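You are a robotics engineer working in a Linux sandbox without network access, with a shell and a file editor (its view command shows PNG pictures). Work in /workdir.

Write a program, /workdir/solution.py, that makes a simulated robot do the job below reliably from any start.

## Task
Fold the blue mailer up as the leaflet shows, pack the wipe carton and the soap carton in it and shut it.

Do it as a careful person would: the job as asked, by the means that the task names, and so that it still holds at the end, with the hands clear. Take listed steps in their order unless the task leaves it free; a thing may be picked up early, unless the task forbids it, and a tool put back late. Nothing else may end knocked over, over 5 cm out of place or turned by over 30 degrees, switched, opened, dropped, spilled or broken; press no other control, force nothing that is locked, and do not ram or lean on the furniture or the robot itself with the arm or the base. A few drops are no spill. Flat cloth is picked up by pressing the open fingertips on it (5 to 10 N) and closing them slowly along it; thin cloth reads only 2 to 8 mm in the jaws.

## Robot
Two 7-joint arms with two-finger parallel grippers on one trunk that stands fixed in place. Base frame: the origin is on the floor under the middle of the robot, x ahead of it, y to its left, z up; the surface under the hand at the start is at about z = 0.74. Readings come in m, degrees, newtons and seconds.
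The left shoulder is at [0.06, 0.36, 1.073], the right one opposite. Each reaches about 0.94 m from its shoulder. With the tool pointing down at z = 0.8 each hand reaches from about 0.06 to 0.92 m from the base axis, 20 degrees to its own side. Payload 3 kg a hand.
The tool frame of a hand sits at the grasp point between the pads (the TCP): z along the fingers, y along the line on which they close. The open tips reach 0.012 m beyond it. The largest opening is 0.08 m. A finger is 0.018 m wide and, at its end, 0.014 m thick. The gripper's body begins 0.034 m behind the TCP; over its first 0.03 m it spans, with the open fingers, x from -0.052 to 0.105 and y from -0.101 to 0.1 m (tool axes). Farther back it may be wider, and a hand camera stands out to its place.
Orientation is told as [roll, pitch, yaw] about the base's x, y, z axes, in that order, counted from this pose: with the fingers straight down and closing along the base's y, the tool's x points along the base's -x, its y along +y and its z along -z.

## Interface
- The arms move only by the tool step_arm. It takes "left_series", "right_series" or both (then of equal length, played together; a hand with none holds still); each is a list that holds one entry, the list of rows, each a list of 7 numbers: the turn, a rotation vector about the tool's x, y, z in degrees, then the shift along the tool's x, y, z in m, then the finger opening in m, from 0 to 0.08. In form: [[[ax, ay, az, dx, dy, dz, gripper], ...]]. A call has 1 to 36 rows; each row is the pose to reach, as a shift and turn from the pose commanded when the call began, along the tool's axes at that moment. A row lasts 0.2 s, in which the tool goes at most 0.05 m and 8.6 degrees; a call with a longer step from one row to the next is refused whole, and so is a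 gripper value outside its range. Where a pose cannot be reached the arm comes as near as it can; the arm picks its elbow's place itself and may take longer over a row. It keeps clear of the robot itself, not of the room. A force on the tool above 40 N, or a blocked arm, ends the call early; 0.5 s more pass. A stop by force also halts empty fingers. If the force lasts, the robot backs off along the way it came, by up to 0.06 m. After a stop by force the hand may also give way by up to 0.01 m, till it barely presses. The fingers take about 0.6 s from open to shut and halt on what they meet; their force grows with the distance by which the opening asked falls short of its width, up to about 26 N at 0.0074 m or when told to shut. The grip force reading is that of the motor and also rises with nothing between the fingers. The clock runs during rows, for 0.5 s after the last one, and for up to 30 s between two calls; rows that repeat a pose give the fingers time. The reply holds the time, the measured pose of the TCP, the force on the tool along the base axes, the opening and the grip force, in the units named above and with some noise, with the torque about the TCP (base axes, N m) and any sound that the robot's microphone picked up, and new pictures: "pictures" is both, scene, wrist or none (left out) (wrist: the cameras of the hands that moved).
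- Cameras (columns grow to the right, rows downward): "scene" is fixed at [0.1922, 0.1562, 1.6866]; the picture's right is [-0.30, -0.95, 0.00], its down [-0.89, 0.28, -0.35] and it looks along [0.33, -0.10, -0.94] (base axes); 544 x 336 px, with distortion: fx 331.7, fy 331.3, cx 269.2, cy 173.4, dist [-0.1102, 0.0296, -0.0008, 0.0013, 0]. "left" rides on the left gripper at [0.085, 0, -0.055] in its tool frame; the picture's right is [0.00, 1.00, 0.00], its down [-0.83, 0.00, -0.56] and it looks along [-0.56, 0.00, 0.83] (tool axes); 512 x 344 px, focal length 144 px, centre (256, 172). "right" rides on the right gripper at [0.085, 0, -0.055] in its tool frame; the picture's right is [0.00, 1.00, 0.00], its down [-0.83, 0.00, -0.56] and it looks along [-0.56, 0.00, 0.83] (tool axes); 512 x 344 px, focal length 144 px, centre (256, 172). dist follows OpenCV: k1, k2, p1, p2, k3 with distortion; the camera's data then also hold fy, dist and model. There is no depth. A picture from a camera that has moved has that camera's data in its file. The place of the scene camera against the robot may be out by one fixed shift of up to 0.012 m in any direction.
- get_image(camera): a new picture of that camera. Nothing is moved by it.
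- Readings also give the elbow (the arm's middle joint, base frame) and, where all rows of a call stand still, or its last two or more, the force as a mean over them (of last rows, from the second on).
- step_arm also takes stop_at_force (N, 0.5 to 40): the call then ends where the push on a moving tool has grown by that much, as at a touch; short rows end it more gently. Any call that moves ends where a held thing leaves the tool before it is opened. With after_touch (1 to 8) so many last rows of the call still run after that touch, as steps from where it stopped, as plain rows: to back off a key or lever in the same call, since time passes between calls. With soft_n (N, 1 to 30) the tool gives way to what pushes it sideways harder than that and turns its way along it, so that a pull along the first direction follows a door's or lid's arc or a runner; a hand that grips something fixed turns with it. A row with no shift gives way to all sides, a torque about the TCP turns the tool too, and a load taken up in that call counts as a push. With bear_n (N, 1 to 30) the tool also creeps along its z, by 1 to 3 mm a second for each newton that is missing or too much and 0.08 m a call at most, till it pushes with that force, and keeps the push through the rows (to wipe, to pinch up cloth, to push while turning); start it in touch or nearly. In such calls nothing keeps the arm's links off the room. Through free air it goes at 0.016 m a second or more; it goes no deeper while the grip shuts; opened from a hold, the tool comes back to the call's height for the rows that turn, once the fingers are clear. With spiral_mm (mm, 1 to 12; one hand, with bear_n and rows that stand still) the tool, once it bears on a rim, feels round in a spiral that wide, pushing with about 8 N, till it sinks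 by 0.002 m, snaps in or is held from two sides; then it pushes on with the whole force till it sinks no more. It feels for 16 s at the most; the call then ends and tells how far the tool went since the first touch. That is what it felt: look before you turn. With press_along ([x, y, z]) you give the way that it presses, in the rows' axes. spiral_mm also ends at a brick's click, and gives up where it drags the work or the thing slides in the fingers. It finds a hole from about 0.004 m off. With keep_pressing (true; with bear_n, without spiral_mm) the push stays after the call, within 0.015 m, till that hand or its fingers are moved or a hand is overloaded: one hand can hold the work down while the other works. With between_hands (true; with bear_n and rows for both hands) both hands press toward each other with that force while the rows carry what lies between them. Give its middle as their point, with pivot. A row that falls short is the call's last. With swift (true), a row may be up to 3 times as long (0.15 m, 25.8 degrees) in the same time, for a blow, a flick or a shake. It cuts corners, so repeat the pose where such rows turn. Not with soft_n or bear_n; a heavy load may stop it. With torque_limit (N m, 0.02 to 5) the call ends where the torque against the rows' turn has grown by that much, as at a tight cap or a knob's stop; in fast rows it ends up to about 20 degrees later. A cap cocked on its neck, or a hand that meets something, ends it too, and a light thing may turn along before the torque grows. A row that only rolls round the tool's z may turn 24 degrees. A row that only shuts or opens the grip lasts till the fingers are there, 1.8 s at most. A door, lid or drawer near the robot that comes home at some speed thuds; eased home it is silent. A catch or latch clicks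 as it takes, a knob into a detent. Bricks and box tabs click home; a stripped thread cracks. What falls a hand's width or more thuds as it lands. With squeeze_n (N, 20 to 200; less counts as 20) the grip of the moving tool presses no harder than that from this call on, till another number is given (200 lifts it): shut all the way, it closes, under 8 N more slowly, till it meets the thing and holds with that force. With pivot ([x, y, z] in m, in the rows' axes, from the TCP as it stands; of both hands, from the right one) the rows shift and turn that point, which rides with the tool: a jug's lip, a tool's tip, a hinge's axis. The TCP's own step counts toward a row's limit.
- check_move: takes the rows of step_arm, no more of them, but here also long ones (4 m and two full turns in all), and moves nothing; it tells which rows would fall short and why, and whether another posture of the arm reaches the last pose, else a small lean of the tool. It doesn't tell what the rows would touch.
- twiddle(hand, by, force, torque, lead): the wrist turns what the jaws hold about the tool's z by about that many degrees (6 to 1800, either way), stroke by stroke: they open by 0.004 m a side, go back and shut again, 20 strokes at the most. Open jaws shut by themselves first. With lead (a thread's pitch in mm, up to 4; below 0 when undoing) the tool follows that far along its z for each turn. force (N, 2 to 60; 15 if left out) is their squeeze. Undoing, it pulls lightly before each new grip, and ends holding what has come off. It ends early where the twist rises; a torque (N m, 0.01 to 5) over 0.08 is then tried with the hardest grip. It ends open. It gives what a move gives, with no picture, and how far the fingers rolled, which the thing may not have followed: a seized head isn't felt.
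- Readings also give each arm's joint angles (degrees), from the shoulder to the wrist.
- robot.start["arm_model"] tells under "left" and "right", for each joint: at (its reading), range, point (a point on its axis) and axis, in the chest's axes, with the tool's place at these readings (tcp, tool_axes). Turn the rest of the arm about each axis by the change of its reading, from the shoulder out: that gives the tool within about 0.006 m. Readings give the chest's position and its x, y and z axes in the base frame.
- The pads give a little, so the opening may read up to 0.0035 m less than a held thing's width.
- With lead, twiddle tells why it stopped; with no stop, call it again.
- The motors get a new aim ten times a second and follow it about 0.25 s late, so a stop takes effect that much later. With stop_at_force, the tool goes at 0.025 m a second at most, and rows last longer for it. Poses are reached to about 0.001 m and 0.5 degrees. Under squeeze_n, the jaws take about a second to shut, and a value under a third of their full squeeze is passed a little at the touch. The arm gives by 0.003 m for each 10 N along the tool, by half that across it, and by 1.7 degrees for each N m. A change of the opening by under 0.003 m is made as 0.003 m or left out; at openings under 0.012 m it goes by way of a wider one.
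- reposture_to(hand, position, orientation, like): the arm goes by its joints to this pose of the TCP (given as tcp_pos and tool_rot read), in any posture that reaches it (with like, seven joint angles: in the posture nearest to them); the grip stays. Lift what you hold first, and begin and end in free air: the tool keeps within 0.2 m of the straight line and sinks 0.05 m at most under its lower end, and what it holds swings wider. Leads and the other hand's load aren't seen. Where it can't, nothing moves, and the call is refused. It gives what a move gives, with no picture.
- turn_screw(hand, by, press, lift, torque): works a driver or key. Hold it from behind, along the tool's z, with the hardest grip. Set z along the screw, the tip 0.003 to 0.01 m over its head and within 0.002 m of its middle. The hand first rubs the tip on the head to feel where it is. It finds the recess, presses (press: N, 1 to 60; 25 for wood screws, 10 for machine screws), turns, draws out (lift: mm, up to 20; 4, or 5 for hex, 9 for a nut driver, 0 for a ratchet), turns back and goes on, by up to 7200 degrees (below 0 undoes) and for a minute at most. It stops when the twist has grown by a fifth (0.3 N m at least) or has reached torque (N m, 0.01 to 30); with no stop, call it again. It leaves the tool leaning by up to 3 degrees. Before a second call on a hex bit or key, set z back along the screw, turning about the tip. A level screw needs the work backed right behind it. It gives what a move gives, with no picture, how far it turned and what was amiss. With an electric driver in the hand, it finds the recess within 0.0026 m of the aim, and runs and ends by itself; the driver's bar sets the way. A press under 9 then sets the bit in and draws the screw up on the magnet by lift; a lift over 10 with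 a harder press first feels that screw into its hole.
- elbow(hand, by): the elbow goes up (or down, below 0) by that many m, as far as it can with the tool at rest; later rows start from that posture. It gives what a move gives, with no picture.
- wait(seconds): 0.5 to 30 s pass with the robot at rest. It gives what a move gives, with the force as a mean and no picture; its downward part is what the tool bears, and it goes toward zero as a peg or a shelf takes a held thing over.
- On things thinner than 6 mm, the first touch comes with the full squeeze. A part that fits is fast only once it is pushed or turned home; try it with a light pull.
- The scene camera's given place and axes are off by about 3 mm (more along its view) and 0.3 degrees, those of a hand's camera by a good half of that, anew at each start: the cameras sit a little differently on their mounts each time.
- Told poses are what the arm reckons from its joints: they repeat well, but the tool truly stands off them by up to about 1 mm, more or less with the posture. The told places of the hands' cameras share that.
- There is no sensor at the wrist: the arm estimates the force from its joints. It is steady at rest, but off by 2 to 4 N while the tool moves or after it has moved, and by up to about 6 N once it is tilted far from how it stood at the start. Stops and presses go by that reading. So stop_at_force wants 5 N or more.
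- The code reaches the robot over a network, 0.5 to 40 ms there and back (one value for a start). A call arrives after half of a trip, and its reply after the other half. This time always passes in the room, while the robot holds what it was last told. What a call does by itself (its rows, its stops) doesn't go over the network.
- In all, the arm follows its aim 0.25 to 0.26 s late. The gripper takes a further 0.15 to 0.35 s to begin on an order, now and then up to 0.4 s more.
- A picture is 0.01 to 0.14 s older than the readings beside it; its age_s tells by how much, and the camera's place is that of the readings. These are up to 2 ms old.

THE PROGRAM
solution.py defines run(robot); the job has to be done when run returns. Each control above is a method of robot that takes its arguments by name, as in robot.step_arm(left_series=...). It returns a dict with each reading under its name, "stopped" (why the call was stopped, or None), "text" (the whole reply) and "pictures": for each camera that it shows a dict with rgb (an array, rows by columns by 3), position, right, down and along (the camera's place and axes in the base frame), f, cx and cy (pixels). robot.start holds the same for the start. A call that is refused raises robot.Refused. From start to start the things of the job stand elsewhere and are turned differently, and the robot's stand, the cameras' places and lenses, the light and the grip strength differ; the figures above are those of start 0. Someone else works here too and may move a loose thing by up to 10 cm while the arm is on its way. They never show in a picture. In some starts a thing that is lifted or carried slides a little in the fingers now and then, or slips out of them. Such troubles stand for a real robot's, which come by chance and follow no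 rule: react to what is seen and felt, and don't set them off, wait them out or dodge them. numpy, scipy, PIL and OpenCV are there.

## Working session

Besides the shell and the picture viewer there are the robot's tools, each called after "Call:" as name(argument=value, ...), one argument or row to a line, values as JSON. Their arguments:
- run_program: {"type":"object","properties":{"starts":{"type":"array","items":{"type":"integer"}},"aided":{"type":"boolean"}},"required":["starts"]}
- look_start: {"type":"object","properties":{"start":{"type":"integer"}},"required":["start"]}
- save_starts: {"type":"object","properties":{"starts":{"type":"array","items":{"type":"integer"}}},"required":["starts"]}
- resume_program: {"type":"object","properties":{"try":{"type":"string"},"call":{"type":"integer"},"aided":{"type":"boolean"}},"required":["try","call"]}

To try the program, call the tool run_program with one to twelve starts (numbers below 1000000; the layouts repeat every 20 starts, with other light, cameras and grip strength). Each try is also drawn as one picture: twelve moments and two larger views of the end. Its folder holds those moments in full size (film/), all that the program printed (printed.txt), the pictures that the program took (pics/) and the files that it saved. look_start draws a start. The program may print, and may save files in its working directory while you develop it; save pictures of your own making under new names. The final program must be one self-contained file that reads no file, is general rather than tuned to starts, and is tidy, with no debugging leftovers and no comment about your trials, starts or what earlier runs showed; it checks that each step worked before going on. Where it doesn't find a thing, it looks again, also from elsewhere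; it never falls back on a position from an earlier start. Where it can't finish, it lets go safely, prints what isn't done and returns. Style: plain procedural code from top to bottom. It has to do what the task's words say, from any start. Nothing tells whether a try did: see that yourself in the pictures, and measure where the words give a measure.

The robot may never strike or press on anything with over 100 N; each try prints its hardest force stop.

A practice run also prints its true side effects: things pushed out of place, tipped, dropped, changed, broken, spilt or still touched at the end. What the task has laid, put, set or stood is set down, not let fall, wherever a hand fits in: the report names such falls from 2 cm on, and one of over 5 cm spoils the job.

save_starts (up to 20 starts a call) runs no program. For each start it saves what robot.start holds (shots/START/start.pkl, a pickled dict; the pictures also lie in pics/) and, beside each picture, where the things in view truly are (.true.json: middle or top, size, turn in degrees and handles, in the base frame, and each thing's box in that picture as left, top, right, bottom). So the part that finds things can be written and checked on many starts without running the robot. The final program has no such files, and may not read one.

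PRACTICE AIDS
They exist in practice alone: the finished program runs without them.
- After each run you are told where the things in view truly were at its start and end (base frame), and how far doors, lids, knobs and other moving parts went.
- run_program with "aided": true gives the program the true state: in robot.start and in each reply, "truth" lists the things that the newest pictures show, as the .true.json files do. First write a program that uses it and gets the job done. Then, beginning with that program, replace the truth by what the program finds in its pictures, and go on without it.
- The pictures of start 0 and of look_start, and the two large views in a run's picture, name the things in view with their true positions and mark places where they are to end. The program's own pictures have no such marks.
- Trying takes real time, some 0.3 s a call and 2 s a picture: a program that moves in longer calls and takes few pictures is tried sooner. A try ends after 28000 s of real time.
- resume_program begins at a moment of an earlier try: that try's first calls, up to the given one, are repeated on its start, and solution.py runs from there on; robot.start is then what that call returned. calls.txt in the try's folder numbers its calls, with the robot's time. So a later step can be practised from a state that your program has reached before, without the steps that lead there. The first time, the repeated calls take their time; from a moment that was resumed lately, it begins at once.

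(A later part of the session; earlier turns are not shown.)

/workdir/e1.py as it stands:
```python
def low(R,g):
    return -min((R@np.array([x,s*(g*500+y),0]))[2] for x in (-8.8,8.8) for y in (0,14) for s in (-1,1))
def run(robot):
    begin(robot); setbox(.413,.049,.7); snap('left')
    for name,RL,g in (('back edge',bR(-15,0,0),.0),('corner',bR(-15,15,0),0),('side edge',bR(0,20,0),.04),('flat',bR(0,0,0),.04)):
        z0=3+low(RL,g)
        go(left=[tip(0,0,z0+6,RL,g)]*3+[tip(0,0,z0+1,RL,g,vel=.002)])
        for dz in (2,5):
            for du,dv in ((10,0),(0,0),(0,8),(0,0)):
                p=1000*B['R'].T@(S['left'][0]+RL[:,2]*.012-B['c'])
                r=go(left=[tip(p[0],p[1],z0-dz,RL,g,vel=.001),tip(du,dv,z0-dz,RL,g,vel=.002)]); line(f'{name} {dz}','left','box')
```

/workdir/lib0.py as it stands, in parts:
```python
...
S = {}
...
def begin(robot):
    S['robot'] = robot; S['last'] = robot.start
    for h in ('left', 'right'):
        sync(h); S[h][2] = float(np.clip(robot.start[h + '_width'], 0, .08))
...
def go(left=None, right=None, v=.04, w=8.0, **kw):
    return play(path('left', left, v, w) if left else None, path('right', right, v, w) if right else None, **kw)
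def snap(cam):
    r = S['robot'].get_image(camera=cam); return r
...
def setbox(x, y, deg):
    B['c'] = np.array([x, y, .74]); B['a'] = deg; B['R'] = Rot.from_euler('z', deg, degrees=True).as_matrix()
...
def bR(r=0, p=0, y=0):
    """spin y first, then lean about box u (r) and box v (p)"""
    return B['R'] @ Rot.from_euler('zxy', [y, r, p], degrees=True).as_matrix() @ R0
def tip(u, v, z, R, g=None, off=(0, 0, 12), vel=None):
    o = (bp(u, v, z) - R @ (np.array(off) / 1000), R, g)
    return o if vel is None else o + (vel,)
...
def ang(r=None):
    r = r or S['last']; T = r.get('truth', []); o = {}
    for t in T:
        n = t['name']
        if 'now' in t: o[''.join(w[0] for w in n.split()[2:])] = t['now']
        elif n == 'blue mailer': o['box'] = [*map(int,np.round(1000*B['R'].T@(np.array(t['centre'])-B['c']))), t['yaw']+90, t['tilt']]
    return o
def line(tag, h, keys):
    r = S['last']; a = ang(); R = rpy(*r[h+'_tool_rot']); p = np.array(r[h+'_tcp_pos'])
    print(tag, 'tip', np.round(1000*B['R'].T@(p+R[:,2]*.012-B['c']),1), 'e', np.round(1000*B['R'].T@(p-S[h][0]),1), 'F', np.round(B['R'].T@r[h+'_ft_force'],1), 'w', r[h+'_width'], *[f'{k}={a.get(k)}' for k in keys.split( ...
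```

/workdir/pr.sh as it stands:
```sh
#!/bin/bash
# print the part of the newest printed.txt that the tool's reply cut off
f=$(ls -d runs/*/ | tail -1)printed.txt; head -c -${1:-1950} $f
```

```bash
cd /workdir; cat > kin.py <<'E'
import numpy as np, pickle
from scipy.spatial.transform import Rotation as Rot
np.set_printoptions(precision=3,suppress=True,linewidth=200)
AM=pickle.load(open('/workdir/shots/0/start.pkl','rb'))['arm_model']; CH=np.array([0,0,1.073])
def rodr(a,t):
    K=np.array([[0,-a[2],a[1]],[a[2],0,-a[0]],[-a[1],a[0],0]]); return np.eye(3)+np.sin(t)*K+(1-np.cos(t))*K@K
def fk(h,q):
    m=AM[h]; R=np.eye(3); t=CH.copy(); P=[];A=[]
    for i in range(7):
        a=np.array(m['axis'][i]); a/=np.linalg.norm(a); p=np.array(m['point'][i])
        P.append(R@p+t); A.append(R@a)
        Q=rodr(a,np.radians(q[i]-m['at'][i])); t=t+R@(p-Q@p); R=R@Q
    return R@np.array(m['tcp'])+t, R@np.array(m['tool_axes']).T, np.array(P), np.array(A)
def jac(P,A,p): return np.vstack([np.cross(A,p-P).T,A.T])
if __name__=='__main__':
    for h,q,Fs in (('left',[18.6, 33.9, 16.3, 122.6, 4.9, 43.2, -149.6],[(9.7,.4,5.7),(-1,1.3,12.7)]),('right',[36.8, 26.5, 18.1, 142.9, -33.7, 14.2, 85.2],[(-15.7,-2.4,3.4),(-10.3,-1.8,1.9)])):
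        p,R,P,A=fk(h,q); print(p)
        J=jac(P,A,p); Jt=jac(P,A,p+.012*R[:,2])
        for K in ([600,600,600,600,250,150,50],[600]*4+[100]*3,[1000,1000,1000,1000,250,100,50]):
            C=J@np.diag(1/np.array(K))@Jt.T
            for F in Fs: print(h,K,F,1000*C[:3]@F,np.degrees(C[3:]@F))
E
python3 kin.py
```

```text
[0.447 0.049 0.76 ]Traceback (most recent call last):
  File "/workdir/kin.py", line 21, in <module>
    for F in Fs: print(h,K,F,1000*C[:3]@F,np.degrees(C[3:]@F))
                             ~~~~~~~~~~^~
ValueError: matmul: Input operand 1 has a mismatch in its core dimension 0, with gufunc signature (n?,k),(k,m?)->(n?,m?) (size 3 is different from 6)
```

```bash
cd /workdir; sed -i 's/@Jt.T$/@Jt[:3].T/' kin.py; python3 kin.py; python3 - <<'E'
s=open('e1.py').read()
s='''
def run(robot):
    begin(robot); setbox(.413,.049,.7)
    RR=bR(0,0,0); RL=bR(0,22,-180); g=.06; z0=6.2; hu=30
    def arc(th,r): t=np.radians(th); return tip(-64-r*np.cos(t)-9,-15,r*np.sin(t)+.6,RR,0,vel=.004)
    S['left']=list(tip(hu-7,0,z0-9,RL,g)); S['right']=list(arc(27,55.5)[:3]); snap('right')
    go(left=[tip(hu-2.5,0,z0-7,RL,g,vel=.001)],right=[tip(-130,-15,24,RR,vel=.0015),tip(-139,-15,20,RR)]); line('rel','right','fw box'); line('hold','left','')
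    go(right=[tip(-138,-15,4,RR),tip(-135,-15,1,RR,vel=.001)])
    go(left=[tip(hu-4,0,z0-7.5,RL,g,vel=.0005)],right=[tip(-132,-15,1,RR,vel=.001)]); line('push','right','fw box'); line('hold','left','')
    for t,r in ((10,58),(20,57),(30,57),(40,56)):
        go(right=[arc(t-5,r),arc(t,r)]); line(t,'right','fw box')
    if ang()['fw']<20: return
    RR=bR(0,-25,0)
    def arc2(th,d=12):
        t=np.radians(th); f=np.radians(65); e=np.array([-np.cos(t),np.sin(t)]); n=np.array([-np.sin(t),-np.cos(t)])
        P=np.array([-64,1.5])+1.5*n+(62*e+d*np.array([np.cos(f),-np.sin(f)]) if th<65 else (62-d)*e)
        return tip(P[0],-15,P[1],RR,off=(-9,0,12))
    go(left=[tip(hu-3,0,z0-7,RL,g)],right=[tip(-140,-15,30,bR()),tip(-135,-15,11,RR,off=(-9,0,12))]); line('rel','right','fw box')
    go(right=[arc2(20),arc2(25)]); line('25','right','fw box')
    at=25
    for ts,b in (((35,45,60),25),((45,60,75,90),45),((70,80,90,105),55),((120,),65),((135,),70)):
        for t in ts:
            go(right=[arc2(a) for a in range(at+5,t+1,5)]); at=t; line('th%d'%t,'right','fw rfe box')
        go(right=[arc2(a) for a in np.linspace(t,b,5)]); at=b; line('back','right','fw rfe box')
    for k in (2,5,15):
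        S['last']=robot.wait(seconds=k); line('wait','right','fw rfe box')
'''
open('e1.py','w').write(s)
E
cat lib0.py e1.py > solution.py
```

```text
[0.447 0.049 0.76 ]
left [600, 600, 600, 600, 250, 150, 50] (9.7, 0.4, 5.7) [13.367 -0.543  6.563] [-0.672 -1.735  0.691]
left [600, 600, 600, 600, 250, 150, 50] (-1, 1.3, 12.7) [ 3.811 -2.374  5.289] [-0.297 -0.572 -0.005]
left [600, 600, 600, 600, 100, 100, 100] (9.7, 0.4, 5.7) [14.8   -1.111  6.63 ] [-0.821 -2.112  0.669]
left [600, 600, 600, 600, 100, 100, 100] (-1, 1.3, 12.7) [ 3.631 -2.359  5.292] [-0.291 -0.518  0.034]
left [1000, 1000, 1000, 1000, 250, 100, 50] (9.7, 0.4, 5.7) [10.496 -1.545  4.102] [-0.717 -1.663  0.523]
left [1000, 1000, 1000, 1000, 250, 100, 50] (-1, 1.3, 12.7) [ 2.011 -1.304  3.159] [-0.147 -0.272 -0.005]
[0.275 0.032 0.758]
right [600, 600, 600, 600, 250, 150, 50] (-15.7, -2.4, 3.4) [-13.584  -0.882  -3.933] [-0.613  0.745  1.278]
right [600, 600, 600, 600, 250, 150, 50] (-10.3, -1.8, 1.9) [-9.001 -0.938 -2.828] [-0.459  0.512  0.828]
right [600, 600, 600, 600, 100, 100, 100] (-15.7, -2.4, 3.4) [-13.709  -1.198  -4.07 ] [-0.704  0.71   1.441]
right [600, 600, 600, 600, 100, 100, 100] (-10.3, -1.8, 1.9) [-9.087 -1.199 -2.941] [-0.534  0.49   0.935]
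right [1000, 1000, 1000, 1000, 250, 100, 50] (-15.7, -2.4, 3.4) [-8.219 -1.109 -2.607] [-0.529  0.447  0.811]
right [1000, 1000, 1000, 1000, 250, 100, 50] (-10.3, -1.8, 1.9) [-5.453 -1.04  -1.901] [-0.408  0.309  0.525]
```

Call:
resume_program(
  try="runs/014_start2",
  call=3,
  aided=true,
)

```text
start 2: the program ran to its end; ended at 22 s after 8 calls; force stops 1, the hardest at 40 N; side effects: mailer is still touched; picture: runs/016_start2/film.png
truly, at the start (base frame, m): blue mailer middle [0.413, 0.049, 0.741], turned -89.0 degrees; wipe carton middle [0.625, 0.256, 0.749], turned 5.0 degrees; blue mailer inside top [0.417, 0.049, 0.743], turned -89.0 degrees; soap carton middle [0.554, -0.228, 0.749], turned -51.0 degrees; blue mailer left lid wing middle [0.603, 0.166, 0.741], turned to 0.0 degrees (shut 90.0, open 0.0); blue mailer left back ear middle [0.506, 0.178, 0.741], turned to 0.0 degrees (shut 90.0, open 0.0); blue mailer left wall top middle [0.411, 0.219, 0.741], turned to 0.0 degrees (shut 90.0, open 0.0); blue mailer left inner wall middle [0.411, 0.253, 0.741], turned to 0.0 degrees (shut 90.0, open 0.0); blue mailer left outer wall middle [0.412, 0.184, 0.741], turned to 0.0 degrees (shut 90.0, open 0.0); blue mailer lid middle [0.603, 0.051, 0.741], turned to 0.0 degrees (shut 90.0, open 0.0); blue mailer back wall middle [0.509, 0.05, 0.741], turned to -0.0 degrees (shut 90.0, open 0.0); yellow t-shirt middle [0.521, 0.45, 0.772], its own corners (two of the hem, then the upper outer ends) [[0.442, 0.445, 0.741], [0.514, 0.454, 0.741], [0.57, 0.351, 0.741], [0.466, 0.526, 0.741]], the middle of its top edge [0.605, 0.427, 0.745], 20% lying open; blue mailer tuck flap middle [0.693, 0.052, 0.741], turned to -0.0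 degrees (shut 90.0, open 0.0); blue mailer left front ear middle [0.318, 0.177, 0.741], turned to -0.0 degrees (shut 90.0, open 0.0); mailer leaflet middle [0.835, 0.014, 0.873], turned -92.0 degrees; blue mailer right lid wing middle [0.605, -0.065, 0.741], turned to 0.0 degrees (shut 90.0, open 0.0)
truly, at the end (base frame, m): blue mailer middle [0.416, 0.048, 0.741], turned -89.0 degrees; wipe carton middle [0.625, 0.256, 0.749], turned 5.0 degrees; blue mailer inside top [0.42, 0.048, 0.743], turned -89.0 degrees; soap carton middle [0.554, -0.228, 0.749], turned -51.0 degrees; blue mailer front wall middle [0.321, 0.047, 0.742], turned to 0.6 degrees (shut 90.0, open 0.0); blue mailer back wall middle [0.512, 0.049, 0.741], turned to 0.0 degrees (shut 90.0, open 0.0); blue mailer right front ear middle [0.323, -0.081, 0.742], turned to -0.0 degrees (shut 90.0, open 0.0); blue mailer left outer wall middle [0.414, 0.183, 0.742], turned to 0.0 degrees (shut 90.0, open 0.0); blue mailer right outer wall middle [0.417, -0.087, 0.742], turned to 0.0 degrees (shut 90.0, open 0.0); blue mailer left back ear middle [0.509, 0.178, 0.742], turned to 0.0 degrees (shut 90.0, open 0.0); blue mailer right back ear middle [0.512, -0.079, 0.742], turned to 0.0 degrees (shut 90.0, open 0.0); blue mailer left front ear middle [0.32, 0.176, 0.742], turned to 0.0 degrees (shut 90.0, open 0.0); blue mailer lid middle [0.605, 0.051, 0.741], turned to -0.0 degrees (shut 90.0, open 0.0); blue mailer left wall top middle [0.414, 0.218, 0.742], turned to -0.0 degrees (shut 90.0, open 0.0); blue mailer right wall top middle [0.418, -0.121, 0.742], turned to 0.0 degrees (shut 90.0, open 0.0); blue mailer left lid wing middle [0.605, 0.166, 0.742], turned to 0.0 degrees (shut 90.0, open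 0.0)
truly, parts that move: blue mailer left lid wing turns from 90 (shut) to 0 (open) degrees: 0 at the start, 0 to 0 on the way, 0 at the end; blue mailer left back ear turns from 90 (shut) to 0 (open) degrees: 0 at the start, 0 to 0 on the way, 0 at the end; blue mailer left wall top turns from 90 (shut) to 0 (open) degrees: 0 at the start, 0 to 0 on the way, -0 at the end; blue mailer left inner wall turns from 90 (shut) to 0 (open) degrees: 0 at the start, 0 to 0 on the way, 0 at the end; blue mailer left outer wall turns from 90 (shut) to 0 (open) degrees: 0 at the start, 0 to 0 on the way, 0 at the end; blue mailer lid turns from 90 (shut) to 0 (open) degrees: 0 at the start, 0 to 0 on the way, -0 at the end; blue mailer back wall turns from 90 (shut) to 0 (open) degrees: -0 at the start, -0 to -0 on the way, 0 at the end; blue mailer tuck flap turns from 90 (shut) to 0 (open) degrees: -0 at the start, -0 to -0 on the way, -0 at the end
STOP stopped in row 7 (right hand): the force on the tool passed its limit at 40
rel tip [-146.3  -15.4    0.9] e [0. 0. 0.] F [ 0.8 -0.4  0.3] w 0.0057 fw=0.0 box=[2, 0, 1, 1.0, 0]
hold tip [32.6 -0.2  6.7] e [0. 0. 0.] F [-1.9  1.5  2.8] w 0.0602
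push tip [-132.4  -15.2    1.2] e [-0.4 -0.2  0.2] F [-3.8 -1.1  0.6] w 0.0 fw=-0.0 box=[3, -1, 1, 1.0, 0]
hold tip [32.4 -0.2  6.3] e [ 6.3 -0.1  7.7] F [ 5.   3.8 18.5] w 0.0602
10 tip [-129.8  -14.9   10.5] e [ 0.3  0.1 -0.2] F [ 0.4 -1.  -0.3] w 0.0 fw=0.6 box=[3, -1, 1, 1.0, 0]
20 tip [-126.5  -15.    20. ] e [ 0.1  0.  -0.1] F [ 0.8  0.4 -0.4] w 0.0 fw=0.6 box=[3, -1, 1, 1.0, 0]
30 tip [-122.   -14.5   28.4] e [ 0.4  0.5 -0.7] F [ 0.5 -0.4 -0.5] w 0.0 fw=0.6 box=[3, -1, 1, 1.0, 0]
40 tip [-116.1  -14.9   36.9] e [-0.2  0.1  0.3] F [ 0.3 -0.   0.2] w 0.0 fw=0.6 box=[3, -1, 1, 1.0, 0]
```

```bash
cd /workdir; ./pr.sh; echo; head -8 runs/014_start2/calls.txt
```

```text
1 2.9 s step_arm
2 6.2 s step_arm
3 8.4 s step_arm
4 8.4 s get_image
5 10.5 s step_arm
6 12.6 s step_arm
7 14.0 s step_arm
8 15.9 s step_arm
```

```bash
cd /workdir && ls && cat lib0.py && cat e1.py && cat runs/014_start2/calls.txt
```

```text
e1.py
hand_meas.py
kin.py
lib0.py
mont.py
ortho.py
pics
pr.sh
runs
shots
solution.py
start0
tab.py
v
import numpy as np, cv2, pickle
from scipy.spatial.transform import Rotation as Rot
np.set_printoptions(precision=4, suppress=True, linewidth=200)
R0 = np.diag([-1.0, 1.0, -1.0])
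S = {}
def rpy(r=0, p=0, y=0):
    return Rot.from_euler('xyz', [r, p, y], degrees=True).as_matrix() @ R0
def begin(robot):
    S['robot'] = robot; S['last'] = robot.start
    for h in ('left', 'right'):
        sync(h); S[h][2] = float(np.clip(robot.start[h + '_width'], 0, .08))
def sync(h):
    r = S['last']; g = S[h][2] if h in S else .08
    S[h] = [np.array(r[h + '_tcp_pos'], float), rpy(*r[h + '_tool_rot']), g]
def path(h, ways, v=.04, w=8.0):
    """ways: list of (p,R,g) ; None keeps"""
    p, R, g = S[h]; out = []
    for wp in ways:
        q = p if wp[0] is None else np.array(wp[0], float); Q = R if len(wp) < 2 or wp[1] is None else wp[1]
        k = g if len(wp) < 3 or wp[2] is None else wp[2]
        vv = wp[3] if len(wp) > 3 else v
        rv = Rot.from_matrix(R.T @ Q).as_rotvec()
        n = int(max(1, np.ceil(np.linalg.norm(q - p) / vv - 1e-6), np.ceil(np.degrees(np.linalg.norm(rv)) / w - 1e-6)))
        for i in range(1, n + 1):
            out.append((p + (q - p) * i / n, R @ Rot.from_rotvec(rv * i / n).as_matrix(), k))
        p, R, g = q, Q, k
    return out
def play(left=None, right=None, **kw):
    P = {h: list(x) for h, x in (('left', left), ('right', right)) if x}
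    n = max(len(x) for x in P.values())
    for h in P: P[h] += [P[h][-1]] * (n - len(P[h]))
    pics = kw.pop('pictures', None)
    for a in range(0, n, 36):
        args = dict(kw)
        if pics and a + 36 >= n: args['pictures'] = pics
        for h in P:
            p, R, g = S[h]
            args[h + '_series'] = [[[*map(float, Rot.from_matrix(R.T @ Q).as_rotvec(degrees=True)), *map(float, R.T @ (q - p)), float(k)] for q, Q, k in P[h][a:a + 36]]]
        r = S['last'] = S['robot'].step_arm(**args)
        for h in P: S[h] = list(P[h][a:a + 36][-1])
        extra = [l for l in r['text'].splitlines() if not l.startswith(('t:', 'left_', 'right_', 'chest', 'left joints', 'right joints', 'pictures', 'stops so'))]
        if extra and not r['stopped']: print('TEXT', extra)
        for h in P:
            if h + ' hand out of reach' in r['text']: sync(h)
        if r['stopped']:
            print('STOP', r['stopped'][:75])
            for h in ('left','right'): sync(h)
            break
    return r
def go(left=None, right=None, v=.04, w=8.0, **kw):
    return play(path('left', left, v, w) if left else None, path('right', right, v, w) if right else None, **kw)
def snap(cam):
    r = S['robot'].get_image(camera=cam); return r
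def show(tag='', hands=('left', 'right')):
    r = S['last']
    print(tag, 't=%.1f' % r['t'], *[f"| {h[0]} {np.array(r[h+'_tcp_pos'])} e{np.round(1000*(np.array(r[h+'_tcp_pos'])-S[h][0]),1)} {r[h+'_tool_rot']} F{r[h+'_ft_force']} w{r[h+'_width']}" for h in hands])
B = {}
def setbox(x, y, deg):
    B['c'] = np.array([x, y, .74]); B['a'] = deg; B['R'] = Rot.from_euler('z', deg, degrees=True).as_matrix()
def bp(u, v, z): return B['c'] + B['R'] @ (np.array([u, v, z]) / 1000)
def bR(r=0, p=0, y=0):
    """spin y first, then lean about box u (r) and box v (p)"""
    return B['R'] @ Rot.from_euler('zxy', [y, r, p], degrees=True).as_matrix() @ R0
def tip(u, v, z, R, g=None, off=(0, 0, 12), vel=None):
    o = (bp(u, v, z) - R @ (np.array(off) / 1000), R, g)
    return o if vel is None else o + (vel,)
def truth(r=None, tag=''):
    r = r or S['last']; T = r.get('truth', [])
    if isinstance(T, dict): T = T.get('things', [])
    o = []
    for t in T:
        n = t['name']
        if 'now' in t: o.append(''.join(w[0] for w in n.split()[2:]) + '=%.1f' % t['now'])
        elif n == 'blue mailer': o.append(f"BOX{np.round(1000*B['R'].T@(np.array(t['centre'])-B['c']))} a{t['yaw']+90} tilt{t['tilt']}")
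    print('   T', tag, ' '.join(sorted(o)))
def ang(r=None):
    r = r or S['last']; T = r.get('truth', []); o = {}
    for t in T:
        n = t['name']
        if 'now' in t: o[''.join(w[0] for w in n.split()[2:])] = t['now']
        elif n == 'blue mailer': o['box'] = [*map(int,np.round(1000*B['R'].T@(np.array(t['centre'])-B['c']))), t['yaw']+90, t['tilt']]
    return o
def line(tag, h, keys):
    r = S['last']; a = ang(); R = rpy(*r[h+'_tool_rot']); p = np.array(r[h+'_tcp_pos'])
    print(tag, 'tip', np.round(1000*B['R'].T@(p+R[:,2]*.012-B['c']),1), 'e', np.round(1000*B['R'].T@(p-S[h][0]),1), 'F', np.round(B['R'].T@r[h+'_ft_force'],1), 'w', r[h+'_width'], *[f'{k}={a.get(k)}' for k in keys.split()], *[f'{k}:{r[k]}' for k in r if 'sound' in k or 'heard' in k])

def run(robot):
    begin(robot); setbox(.413,.049,.7)
    RR=bR(0,0,0); RL=bR(0,22,-180); g=.06; z0=6.2; hu=30
    def arc(th,r): t=np.radians(th); return tip(-64-r*np.cos(t)-9,-15,r*np.sin(t)+.6,RR,0,vel=.004)
    S['left']=list(tip(hu-7,0,z0-9,RL,g)); S['right']=list(arc(27,55.5)[:3]); snap('right')
    go(left=[tip(hu-2.5,0,z0-7,RL,g,vel=.001)],right=[tip(-130,-15,24,RR,vel=.0015),tip(-139,-15,20,RR)]); line('rel','right','fw box'); line('hold','left','')
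    go(right=[tip(-138,-15,4,RR),tip(-135,-15,1,RR,vel=.001)])
    go(left=[tip(hu-4,0,z0-7.5,RL,g,vel=.0005)],right=[tip(-132,-15,1,RR,vel=.001)]); line('push','right','fw box'); line('hold','left','')
    for t,r in ((10,58),(20,57),(30,57),(40,56)):
        go(right=[arc(t-5,r),arc(t,r)]); line(t,'right','fw box')
    if ang()['fw']<20: return
    RR=bR(0,-25,0)
    def arc2(th,d=12):
        t=np.radians(th); f=np.radians(65); e=np.array([-np.cos(t),np.sin(t)]); n=np.array([-np.sin(t),-np.cos(t)])
        P=np.array([-64,1.5])+1.5*n+(62*e+d*np.array([np.cos(f),-np.sin(f)]) if th<65 else (62-d)*e)
        return tip(P[0],-15,P[1],RR,off=(-9,0,12))
    go(left=[tip(hu-3,0,z0-7,RL,g)],right=[tip(-140,-15,30,bR()),tip(-135,-15,11,RR,off=(-9,0,12))]); line('rel','right','fw box')
    go(right=[arc2(20),arc2(25)]); line('25','right','fw box')
    at=25
    for ts,b in (((35,45,60),25),((45,60,75,90),45),((70,80,90,105),55),((120,),65),((135,),70)):
        for t in ts:
            go(right=[arc2(a) for a in range(at+5,t+1,5)]); at=t; line('th%d'%t,'right','fw rfe box')
        go(right=[arc2(a) for a in np.linspace(t,b,5)]); at=b; line('back','right','fw rfe box')
    for k in (2,5,15):
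        S['last']=robot.wait(seconds=k); line('wait','right','fw rfe box')
1 2.9 s step_arm
2 6.2 s step_arm
3 8.4 s step_arm
4 8.4 s get_image
5 10.5 s step_arm
6 12.6 s step_arm
7 14.0 s step_arm
8 15.9 s step_arm
9 17.2 s step_arm
10 18.6 s step_arm
11 19.9 s step_arm
12 21.2 s step_arm
```

View /workdir/start0/pics/000_scene.png

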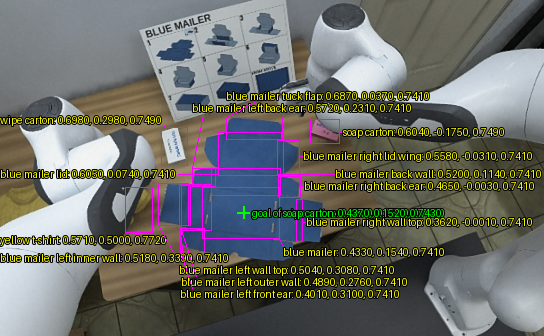

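Call:
resume_program(
  try="runs/014_start2",
  call=6,
  aided=true,
)

```text
start 2: the program ran to its end; ended at 75 s after 31 calls; force stops 0; side effects: mailer is still touched; mailer front is still touched; picture: runs/017_start2/film.png
truly, at the start (base frame, m): blue mailer middle [0.413, 0.049, 0.741], turned -89.0 degrees; wipe carton middle [0.625, 0.256, 0.749], turned 5.0 degrees; blue mailer inside top [0.417, 0.049, 0.743], turned -89.0 degrees; soap carton middle [0.554, -0.228, 0.749], turned -51.0 degrees; blue mailer left lid wing middle [0.603, 0.166, 0.741], turned to 0.0 degrees (shut 90.0, open 0.0); blue mailer left back ear middle [0.506, 0.178, 0.741], turned to 0.0 degrees (shut 90.0, open 0.0); blue mailer left wall top middle [0.411, 0.219, 0.741], turned to 0.0 degrees (shut 90.0, open 0.0); blue mailer left inner wall middle [0.411, 0.253, 0.741], turned to 0.0 degrees (shut 90.0, open 0.0); blue mailer left outer wall middle [0.412, 0.184, 0.741], turned to 0.0 degrees (shut 90.0, open 0.0); blue mailer lid middle [0.603, 0.051, 0.741], turned to 0.0 degrees (shut 90.0, open 0.0); blue mailer back wall middle [0.509, 0.05, 0.741], turned to -0.0 degrees (shut 90.0, open 0.0); yellow t-shirt middle [0.521, 0.45, 0.772], its own corners (two of the hem, then the upper outer ends) [[0.442, 0.445, 0.741], [0.514, 0.454, 0.741], [0.57, 0.351, 0.741], [0.466, 0.526, 0.741]], the middle of its top edge [0.605, 0.427, 0.745], 20% lying open; blue mailer tuck flap middle [0.693, 0.052, 0.741], turned to -0.0 degrees (shut 90.0, open 0.0); blue mailer left front ear middle [0.318, 0.177, 0.741], turned to -0.0 degrees (shut 90.0, open 0.0); mailer leaflet middle [0.835, 0.014, 0.873], turned -92.0 degrees; blue mailer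 right lid wing middle [0.605, -0.065, 0.741], turned to 0.0 degrees (shut 90.0, open 0.0)
truly, at the end (base frame, m): blue mailer middle [0.415, 0.048, 0.741], turned -89.0 degrees; wipe carton middle [0.625, 0.256, 0.749], turned 5.0 degrees; blue mailer inside top [0.419, 0.048, 0.743], turned -89.0 degrees; soap carton middle [0.554, -0.228, 0.749], turned -51.0 degrees; blue mailer front wall middle [0.339, 0.047, 0.771], turned to 68.5 degrees (shut 90.0, open 0.0); blue mailer back wall middle [0.51, 0.05, 0.741], turned to 0.0 degrees (shut 90.0, open 0.0); blue mailer right front ear middle [0.341, -0.081, 0.77], turned to -0.0 degrees (shut 90.0, open 0.0); blue mailer left outer wall middle [0.413, 0.183, 0.742], turned to 0.0 degrees (shut 90.0, open 0.0); blue mailer right outer wall middle [0.417, -0.087, 0.742], turned to 0.0 degrees (shut 90.0, open 0.0); blue mailer left back ear middle [0.507, 0.178, 0.742], turned to 0.0 degrees (shut 90.0, open 0.0); blue mailer right back ear middle [0.511, -0.079, 0.742], turned to 0.0 degrees (shut 90.0, open 0.0); blue mailer left front ear middle [0.338, 0.176, 0.77], turned to -0.0 degrees (shut 90.0, open 0.0); blue mailer lid middle [0.604, 0.051, 0.741], turned to -0.0 degrees (shut 90.0, open 0.0); blue mailer left wall top middle [0.412, 0.218, 0.742], turned to -0.0 degrees (shut 90.0, open 0.0); blue mailer right wall top middle [0.417, -0.122, 0.742], turned to -0.0 degrees (shut 90.0, open 0.0); blue mailer left lid wing middle [0.604, 0.167, 0.741], turned to -0.0 degrees (shut 90.0, open 0.0)
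truly, parts that move: blue mailer left lid wing turns from 90 (shut) to 0 (open) degrees: 0 at the start, 0 to 0 on the way, -0 at the end; blue mailer left back ear turns from 90 (shut) to 0 (open) degrees: 0 at the start, 0 to 0 on the way, 0 at the end; blue mailer left wall top turns from 90 (shut) to 0 (open) degrees: 0 at the start, 0 to 0 on the way, -0 at the end; blue mailer left inner wall turns from 90 (shut) to 0 (open) degrees: 0 at the start, 0 to 0 on the way, 0 at the end; blue mailer left outer wall turns from 90 (shut) to 0 (open) degrees: 0 at the start, 0 to 0 on the way, 0 at the end; blue mailer lid turns from 90 (shut) to 0 (open) degrees: 0 at the start, 0 to 0 on the way, -0 at the end; blue mailer back wall turns from 90 (shut) to 0 (open) degrees: -0 at the start, -0 to -0 on the way, 0 at the end; blue mailer tuck flap turns from 90 (shut) to 0 (open) degrees: -0 at the start, -0 to -0 on the way, -0 at the end
]
25 tip [-124.5  -15.1   11.4] e [-0.5 -0.1 -0.2] F [-3.6  1.5 -0.9] w 0.0 fw=23.0 box=[2, 0, 1, 1.0, 0]
th35 tip [-119.6  -15.4   21.2] e [-0.8 -0.4  0.1] F [-5.9  0.9 -0.7] w 0.0 fw=32.7 rfe=-0.0 box=[2, -1, 1, 1.0, 0]
th45 tip [-113.   -15.3   29.9] e [-0.9 -0.3  0.3] F [-6.8  0.9 -0.5] w 0.0 fw=42.7 rfe=-0.0 box=[2, -1, 1, 1.0, 0]
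th60 tip [-99.9 -15.3  40.4] e [-0.4 -0.3  0.7] F [-4.1  2.2 -0.3] w 0.0 fw=58.2 rfe=-0.0 box=[2, -1, 1, 1.0, 0]
back tip [-123.7  -14.9   11.8] e [0.3 0.1 0.2] F [-0.4  1.   0.4] w 0.0 fw=26.4 rfe=-0.0 box=[2, -1, 1, 1.0, 0]
th45 tip [-112.2  -15.5   29.8] e [-0.1 -0.5  0.2] F [-3.5 -0.2 -0.8] w 0.0 fw=43.4 rfe=-0.0 box=[2, -1, 1, 1.0, 0]
th60 tip [-99.6 -15.3  40.6] e [-0.1 -0.3  0.9] F [-5.2  0.9 -1. ] w 0.0 fw=58.4 rfe=-0.0 box=[2, -1, 1, 1.0, 0]
th75 tip [-87.  -15.4  45.7] e [-0.4 -0.4  0.1] F [-5.8  0.7 -2.8] w 0.0 fw=72.3 rfe=-0.0 box=[2, -1, 1, 1.0, 0]
th90 tip [-74.8 -14.8  47.9] e [-1.1  0.2  0.2] F [-5.2 -0.8  1.3] w 0.0 fw=86.8 rfe=-0.0 box=[2, -1, 1, 1.0, 0]
back tip [-112.   -15.5   30.1] e [ 0.1 -0.5  0.5] F [-2.3  1.9  0.7] w 0.0 fw=43.8 rfe=-0.0 box=[2, -1, 1, 1.0, 0]
th70 tip [-90.7 -15.   44. ] e [ 0.  -0.  -0.1] F [-2.7  1.5 -0.5] w 0.0 fw=67.8 rfe=-0.0 box=[2, -1, 1, 1.0, 0]
th80 tip [-83.4 -15.4  46.4] e [-1.  -0.4 -0.3] F [-4.6  1.5 -0.9] w 0.0 fw=76.8 rfe=-0.0 box=[2, -1, 1, 1.0, 0]
th90 tip [-74.3 -15.1  47.8] e [-0.6 -0.1  0.1] F [-4.9 -0.  -1.9] w 0.0 fw=87.1 rfe=-0.0 box=[2, -1, 1, 1.0, 0]
th105 tip [-61.1 -15.1  47.2] e [-0.4 -0.1  0.8] F [-5.5  1.8  0.4] w 0.0 fw=102.8 rfe=-0.0 box=[2, -1, 1, 1.0, 0]
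back tip [-103.3  -15.1   37.2] e [ 0.7 -0.1  0.5] F [-0.4  1.9 -0.3] w 0.0 fw=54.3 rfe=-0.0 box=[2, -1, 1, 1.0, 0]
th120 tip [-49.  -14.6  42.9] e [-0.5  0.4  1.2] F [-6.2  3.   1.2] w 0.0 fw=117.3 rfe=-0.0 box=[2, -1, 1, 1.0, 0]
back tip [-93.9 -15.5  42.4] e [ 0.8 -0.5  0. ] F [-0.2  0.2 -0.8] w 0.0 fw=64.1 rfe=-0.0 box=[2, -1, 1, 1.0, 0]
th135 tip [-37.8 -15.2  35.1] e [ 0.1 -0.2  1. ] F [-3.8  1.2  2.3] w 0.0 fw=133.4 rfe=-0.0 box=[2, -1, 1, 1.0, 0]
back tip [-90.1 -15.4  44.1] e [ 0.6 -0.4 -0. ] F [-0.2  0.9  0.7] w 0.0 fw=68.4 rfe=-0.0 box=[2, -1, 1, 1.0, 0]
wait tip [-90.  -15.2  44.1] e [ 0.7 -0.2 -0. ] F [-0.3  0.9  0.8] w 0.0 fw=68.5 rfe=-0.0 box=[2, -1, 1, 1.0, 0]
wait tip [-90.  -15.2  44.1] e [ 0.7 -0.2 -0. ] F [-0.2  1.   0.7] w 0.0 fw=68.5 rfe=-0.0 box=[2, -1, 1, 1.0, 0]
wait tip [-90.  -15.2  44.1] e [ 0.7 -0.2 -0. ] F [-0.4  1.   0.7] w 0.0 fw=68.5 rfe=-0.0 box=[2, -1, 1, 1.0, 0]
```

```bash
cd /workdir && tail -3 runs/017_start2/calls.txt && cat > e1.py <<'EOF'

def run(robot):
    begin(robot); setbox(.415,.048,.7)
    RL=bR(0,22,-180); g=.06; z0=6.2; hu=28
    RR=bR(0,-25,0)
    def arc2(th,d=12):
        t=np.radians(th); f=np.radians(65); e=np.array([-np.cos(t),np.sin(t)]); n=np.array([-np.sin(t),-np.cos(t)])
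        P=np.array([-64,1.5])+1.5*n+(62*e+d*np.array([np.cos(f),-np.sin(f)]) if th<65 else (62-d)*e)
        return tip(P[0],-15,P[1],RR,0,off=(-9,0,12))
    S['left']=list(tip(hu-3,1,z0-7,RL,g)); snap('right')
    go(right=[arc2(a) for a in (60,50,40)]); line('free','right','fw rfe box')
    S['last']=robot.wait(seconds=5); line('wait','right','fw rfe box')
    go(right=[arc2(a) for a in range(45,136,10)]); line('135','right','fw rfe box')
    for k in (3,10):
        S['last']=robot.wait(seconds=k); line('wait','right','fw rfe box')
    go(right=[arc2(a) for a in range(130,39,-10)]); line('free','right','fw rfe box')
    for t in (150,165):
        go(right=[arc2(a) for a in np.linspace(45,t,12)],pictures='wrist'); line(t,'right','fw rfe box')
        go(right=[arc2(a) for a in np.linspace(t,45,12)]); line('free','right','fw rfe box')
    for k in (2,5,15):
        S['last']=robot.wait(seconds=k); line('wait','right','fw rfe box')
EOF
cat lib0.py e1.py > solution.py
```

```text
35 54.3 s wait
36 59.8 s wait
37 75.3 s wait
```

Call:
resume_program(
  try="runs/017_start2",
  call=37,
  aided=true,
)

```text
start 2: the program ran to its end; ended at 135 s after 14 calls; force stops 2, the hardest at 45 N; side effects: mailer front is still touched; picture: runs/018_start2/film.png
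truly, at the start (base frame, m): blue mailer middle [0.413, 0.049, 0.741], turned -89.0 degrees; wipe carton middle [0.625, 0.256, 0.749], turned 5.0 degrees; blue mailer inside top [0.417, 0.049, 0.743], turned -89.0 degrees; soap carton middle [0.554, -0.228, 0.749], turned -51.0 degrees; blue mailer left lid wing middle [0.603, 0.166, 0.741], turned to 0.0 degrees (shut 90.0, open 0.0); blue mailer left back ear middle [0.506, 0.178, 0.741], turned to 0.0 degrees (shut 90.0, open 0.0); blue mailer left wall top middle [0.411, 0.219, 0.741], turned to 0.0 degrees (shut 90.0, open 0.0); blue mailer left inner wall middle [0.411, 0.253, 0.741], turned to 0.0 degrees (shut 90.0, open 0.0); blue mailer left outer wall middle [0.412, 0.184, 0.741], turned to 0.0 degrees (shut 90.0, open 0.0); blue mailer lid middle [0.603, 0.051, 0.741], turned to 0.0 degrees (shut 90.0, open 0.0); blue mailer back wall middle [0.509, 0.05, 0.741], turned to -0.0 degrees (shut 90.0, open 0.0); yellow t-shirt middle [0.521, 0.45, 0.772], its own corners (two of the hem, then the upper outer ends) [[0.442, 0.445, 0.741], [0.514, 0.454, 0.741], [0.57, 0.351, 0.741], [0.466, 0.526, 0.741]], the middle of its top edge [0.605, 0.427, 0.745], 20% lying open; blue mailer tuck flap middle [0.693, 0.052, 0.741], turned to -0.0 degrees (shut 90.0, open 0.0); blue mailer left front ear middle [0.318, 0.177, 0.741], turned to -0.0 degrees (shut 90.0, open 0.0); mailer leaflet middle [0.835, 0.014, 0.873], turned -92.0 degrees; blue mailer right lid wing middle [0.605, -0.065, 0.741], turned to 0.0 degrees (shut 90.0, open 0.0)
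truly, at the end (base frame, m): blue mailer middle [0.422, 0.05, 0.741], turned -89.0 degrees; wipe carton middle [0.625, 0.256, 0.749], turned 5.0 degrees; blue mailer inside top [0.426, 0.05, 0.743], turned -89.0 degrees; soap carton middle [0.554, -0.228, 0.749], turned -51.0 degrees; blue mailer front wall middle [0.384, 0.049, 0.758], turned to 147.1 degrees (shut 90.0, open 0.0); blue mailer back wall middle [0.517, 0.051, 0.742], turned to 0.2 degrees (shut 90.0, open 0.0); blue mailer right front ear middle [0.377, -0.076, 0.769], turned to -28.0 degrees (shut 90.0, open 0.0); blue mailer right outer wall middle [0.423, -0.085, 0.742], turned to 0.5 degrees (shut 90.0, open 0.0); blue mailer left outer wall middle [0.421, 0.185, 0.742], turned to 0.2 degrees (shut 90.0, open 0.0); blue mailer left front ear middle [0.375, 0.175, 0.769], turned to -28.0 degrees (shut 90.0, open 0.0); blue mailer right back ear middle [0.517, -0.078, 0.742], turned to 0.2 degrees (shut 90.0, open 0.0); blue mailer left back ear middle [0.515, 0.179, 0.742], turned to 0.1 degrees (shut 90.0, open 0.0); blue mailer right wall top middle [0.423, -0.12, 0.742], turned to -0.0 degrees (shut 90.0, open 0.0); blue mailer lid middle [0.611, 0.052, 0.742], turned to -0.3 degrees (shut 90.0, open 0.0); blue mailer left wall top middle [0.42, 0.22, 0.742], turned to -0.1 degrees (shut 90.0, open 0.0); blue mailer right inner wall middle [0.424, -0.154, 0.742], turned to -0.0 degrees (shut 90.0, open 0.0)
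truly, parts that move: blue mailer left lid wing turns from 90 (shut) to 0 (open) degrees: 0 at the start, 0 to 0 on the way, -0 at the end; blue mailer left back ear turns from 90 (shut) to 0 (open) degrees: 0 at the start, 0 to 0.1 on the way, 0.1 at the end; blue mailer left wall top turns from 90 (shut) to 0 (open) degrees: 0 at the start, -0.1 to 0 on the way, -0.1 at the end; blue mailer left inner wall turns from 90 (shut) to 0 (open) degrees: 0 at the start, 0 to 0 on the way, 0 at the end; blue mailer left outer wall turns from 90 (shut) to 0 (open) degrees: 0 at the start, 0 to 0.2 on the way, 0.2 at the end; blue mailer lid turns from 90 (shut) to 0 (open) degrees: 0 at the start, -0.3 to 0 on the way, -0.3 at the end; blue mailer back wall turns from 90 (shut) to 0 (open) degrees: -0 at the start, -0 to 0.2 on the way, 0.2 at the end; blue mailer tuck flap turns from 90 (shut) to 0 (open) degrees: -0 at the start, -0 to -0 on the way, -0 at the end
free tip [-115.2  -15.9   25.8] e [ 0.3 -0.8  0.3] F [0.2 2.3 0. ] w 0.0 fw=66.8 rfe=-0.0 box=[0, 0, 1, 1.0, 0]
wait tip [-115.1  -15.8   25.9] e [ 0.4 -0.7  0.4] F [ 0.1  2.3 -0.1] w 0.0 fw=66.8 rfe=-0.0 box=[0, 0, 1, 1.0, 0]
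135 tip [-38.8 -14.8  35.5] e [-1.   0.2  1.4] F [-4.   1.9  1.6] w 0.0 fw=134.1 rfe=-0.1 box=[0, 0, 1, 1.0, 0]
wait tip [-38.8 -14.8  35.4] e [-1.   0.2  1.3] F [-3.8  2.3  1.6] w 0.0 fw=134.1 rfe=-0.1 box=[0, 0, 1, 1.0, 0]
wait tip [-38.8 -14.8  35.4] e [-1.   0.2  1.3] F [-3.6  2.4  1.8] w 0.0 fw=134.1 rfe=-0.1 box=[0, 0, 1, 1.0, 0]
free tip [-115.2  -15.6   25.4] e [ 0.3 -0.5 -0.1] F [0.3 2.  0.6] w 0.0 fw=79.5 rfe=-0.1 box=[0, 0, 1, 1.0, 0]
150 tip [-32.9 -14.8  28.8] e [-3.3  0.3  4.8] F [-11.1  -3.   12.6] w 0.0 fw=143.7 rfe=-17.1 box=[0, 0, 1, 1.0, 0]
free tip [-111.9  -15.5   29.8] e [ 0.1 -0.5  0.2] F [0.2 1.9 0.5] w 0.0 fw=81.8 rfe=-6.9 box=[0, 0, 1, 1.0, 0]
STOP stopped in row 12 (right hand): the force on the tool passed its limit at 4
165 tip [-30.4 -14.3  27.6] e [0. 0. 0.] F [-2.5  1.5  4.2] w 0.0 fw=145.2 rfe=-25.4 box=[2, 1, 1, 1.0, 0]
STOP stopped in row 3 (right hand): the force on the tool passed its limit at 41
free tip [-25.1 -13.3  25.3] e [0. 0. 0.] F [-0.8  1.3  5.2] w 0.0 fw=148.0 rfe=-31.7 box=[7, 2, 1, 1.0, 0]
wait tip [-25.3 -13.3  25.7] e [-0.2  0.   0.4] F [-1.1  1.2  7.1] w 0.0 fw=147.2 rfe=-28.3 box=[7, 2, 1, 1.0, 0]
wait tip [-25.3 -13.2  25.6] e [-0.2  0.1  0.3] F [-5.4 -1.  13.1] w 0.0 fw=147.3 rfe=-27.9 box=[7, 2, 1, 1.0, 0]
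wait tip [-25.3 -13.1  25.6] e [-0.2  0.2  0.3] F [-5.2  0.8 10.5] w 0.0 fw=147.2 rfe=-28.0 box=[7, 2, 1, 1.0, 0]
```

```bash
cd /workdir && tail -15 runs/018_start2/calls.txt | tr '\n' ';' && cat > e1.py <<'EOF'

def run(robot):
    begin(robot); setbox(.415,.048,.7)
    RL=bR(0,22,-180); g=.06; z0=6.2; hu=28
    RR=bR(0,-25,0)
    def arc2(th,d=12):
        t=np.radians(th); f=np.radians(65); e=np.array([-np.cos(t),np.sin(t)]); n=np.array([-np.sin(t),-np.cos(t)])
        P=np.array([-64,1.5])+1.5*n+(62*e+d*np.array([np.cos(f),-np.sin(f)]) if th<65 else (62-d)*e)
        return tip(P[0],-15,P[1],RR,0,off=(-9,0,12))
    snap('right'); S['last']=robot.wait(seconds=.5); line('start','right','fw')
    for k in (10,20,30):
        go(right=[arc2(a) for a in range(45,136,10)]); line('135','right','fw')
        S['last']=robot.wait(seconds=k); line('wait%d'%k,'right','fw')
        go(right=[arc2(a) for a in range(130,39,-10)]); line('free','right','fw')
    for k in (5,25):
        S['last']=robot.wait(seconds=k); line('wait','right','fw')
EOF
cat lib0.py e1.py > solution.py
```

```text
37 75.3 s wait;38 75.3 s get_image;39 76.4 s step_arm;40 82.0 s wait;41 84.5 s step_arm;42 88.0 s wait;43 98.5 s wait;44 101.2 s step_arm;45 104.1 s step_arm;46 107.0 s step_arm;47 110.2 s step_arm;48 111.1 s step_arm;49 113.6 s wait;50 119.1 s wait;51 134.6 s wait;
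```

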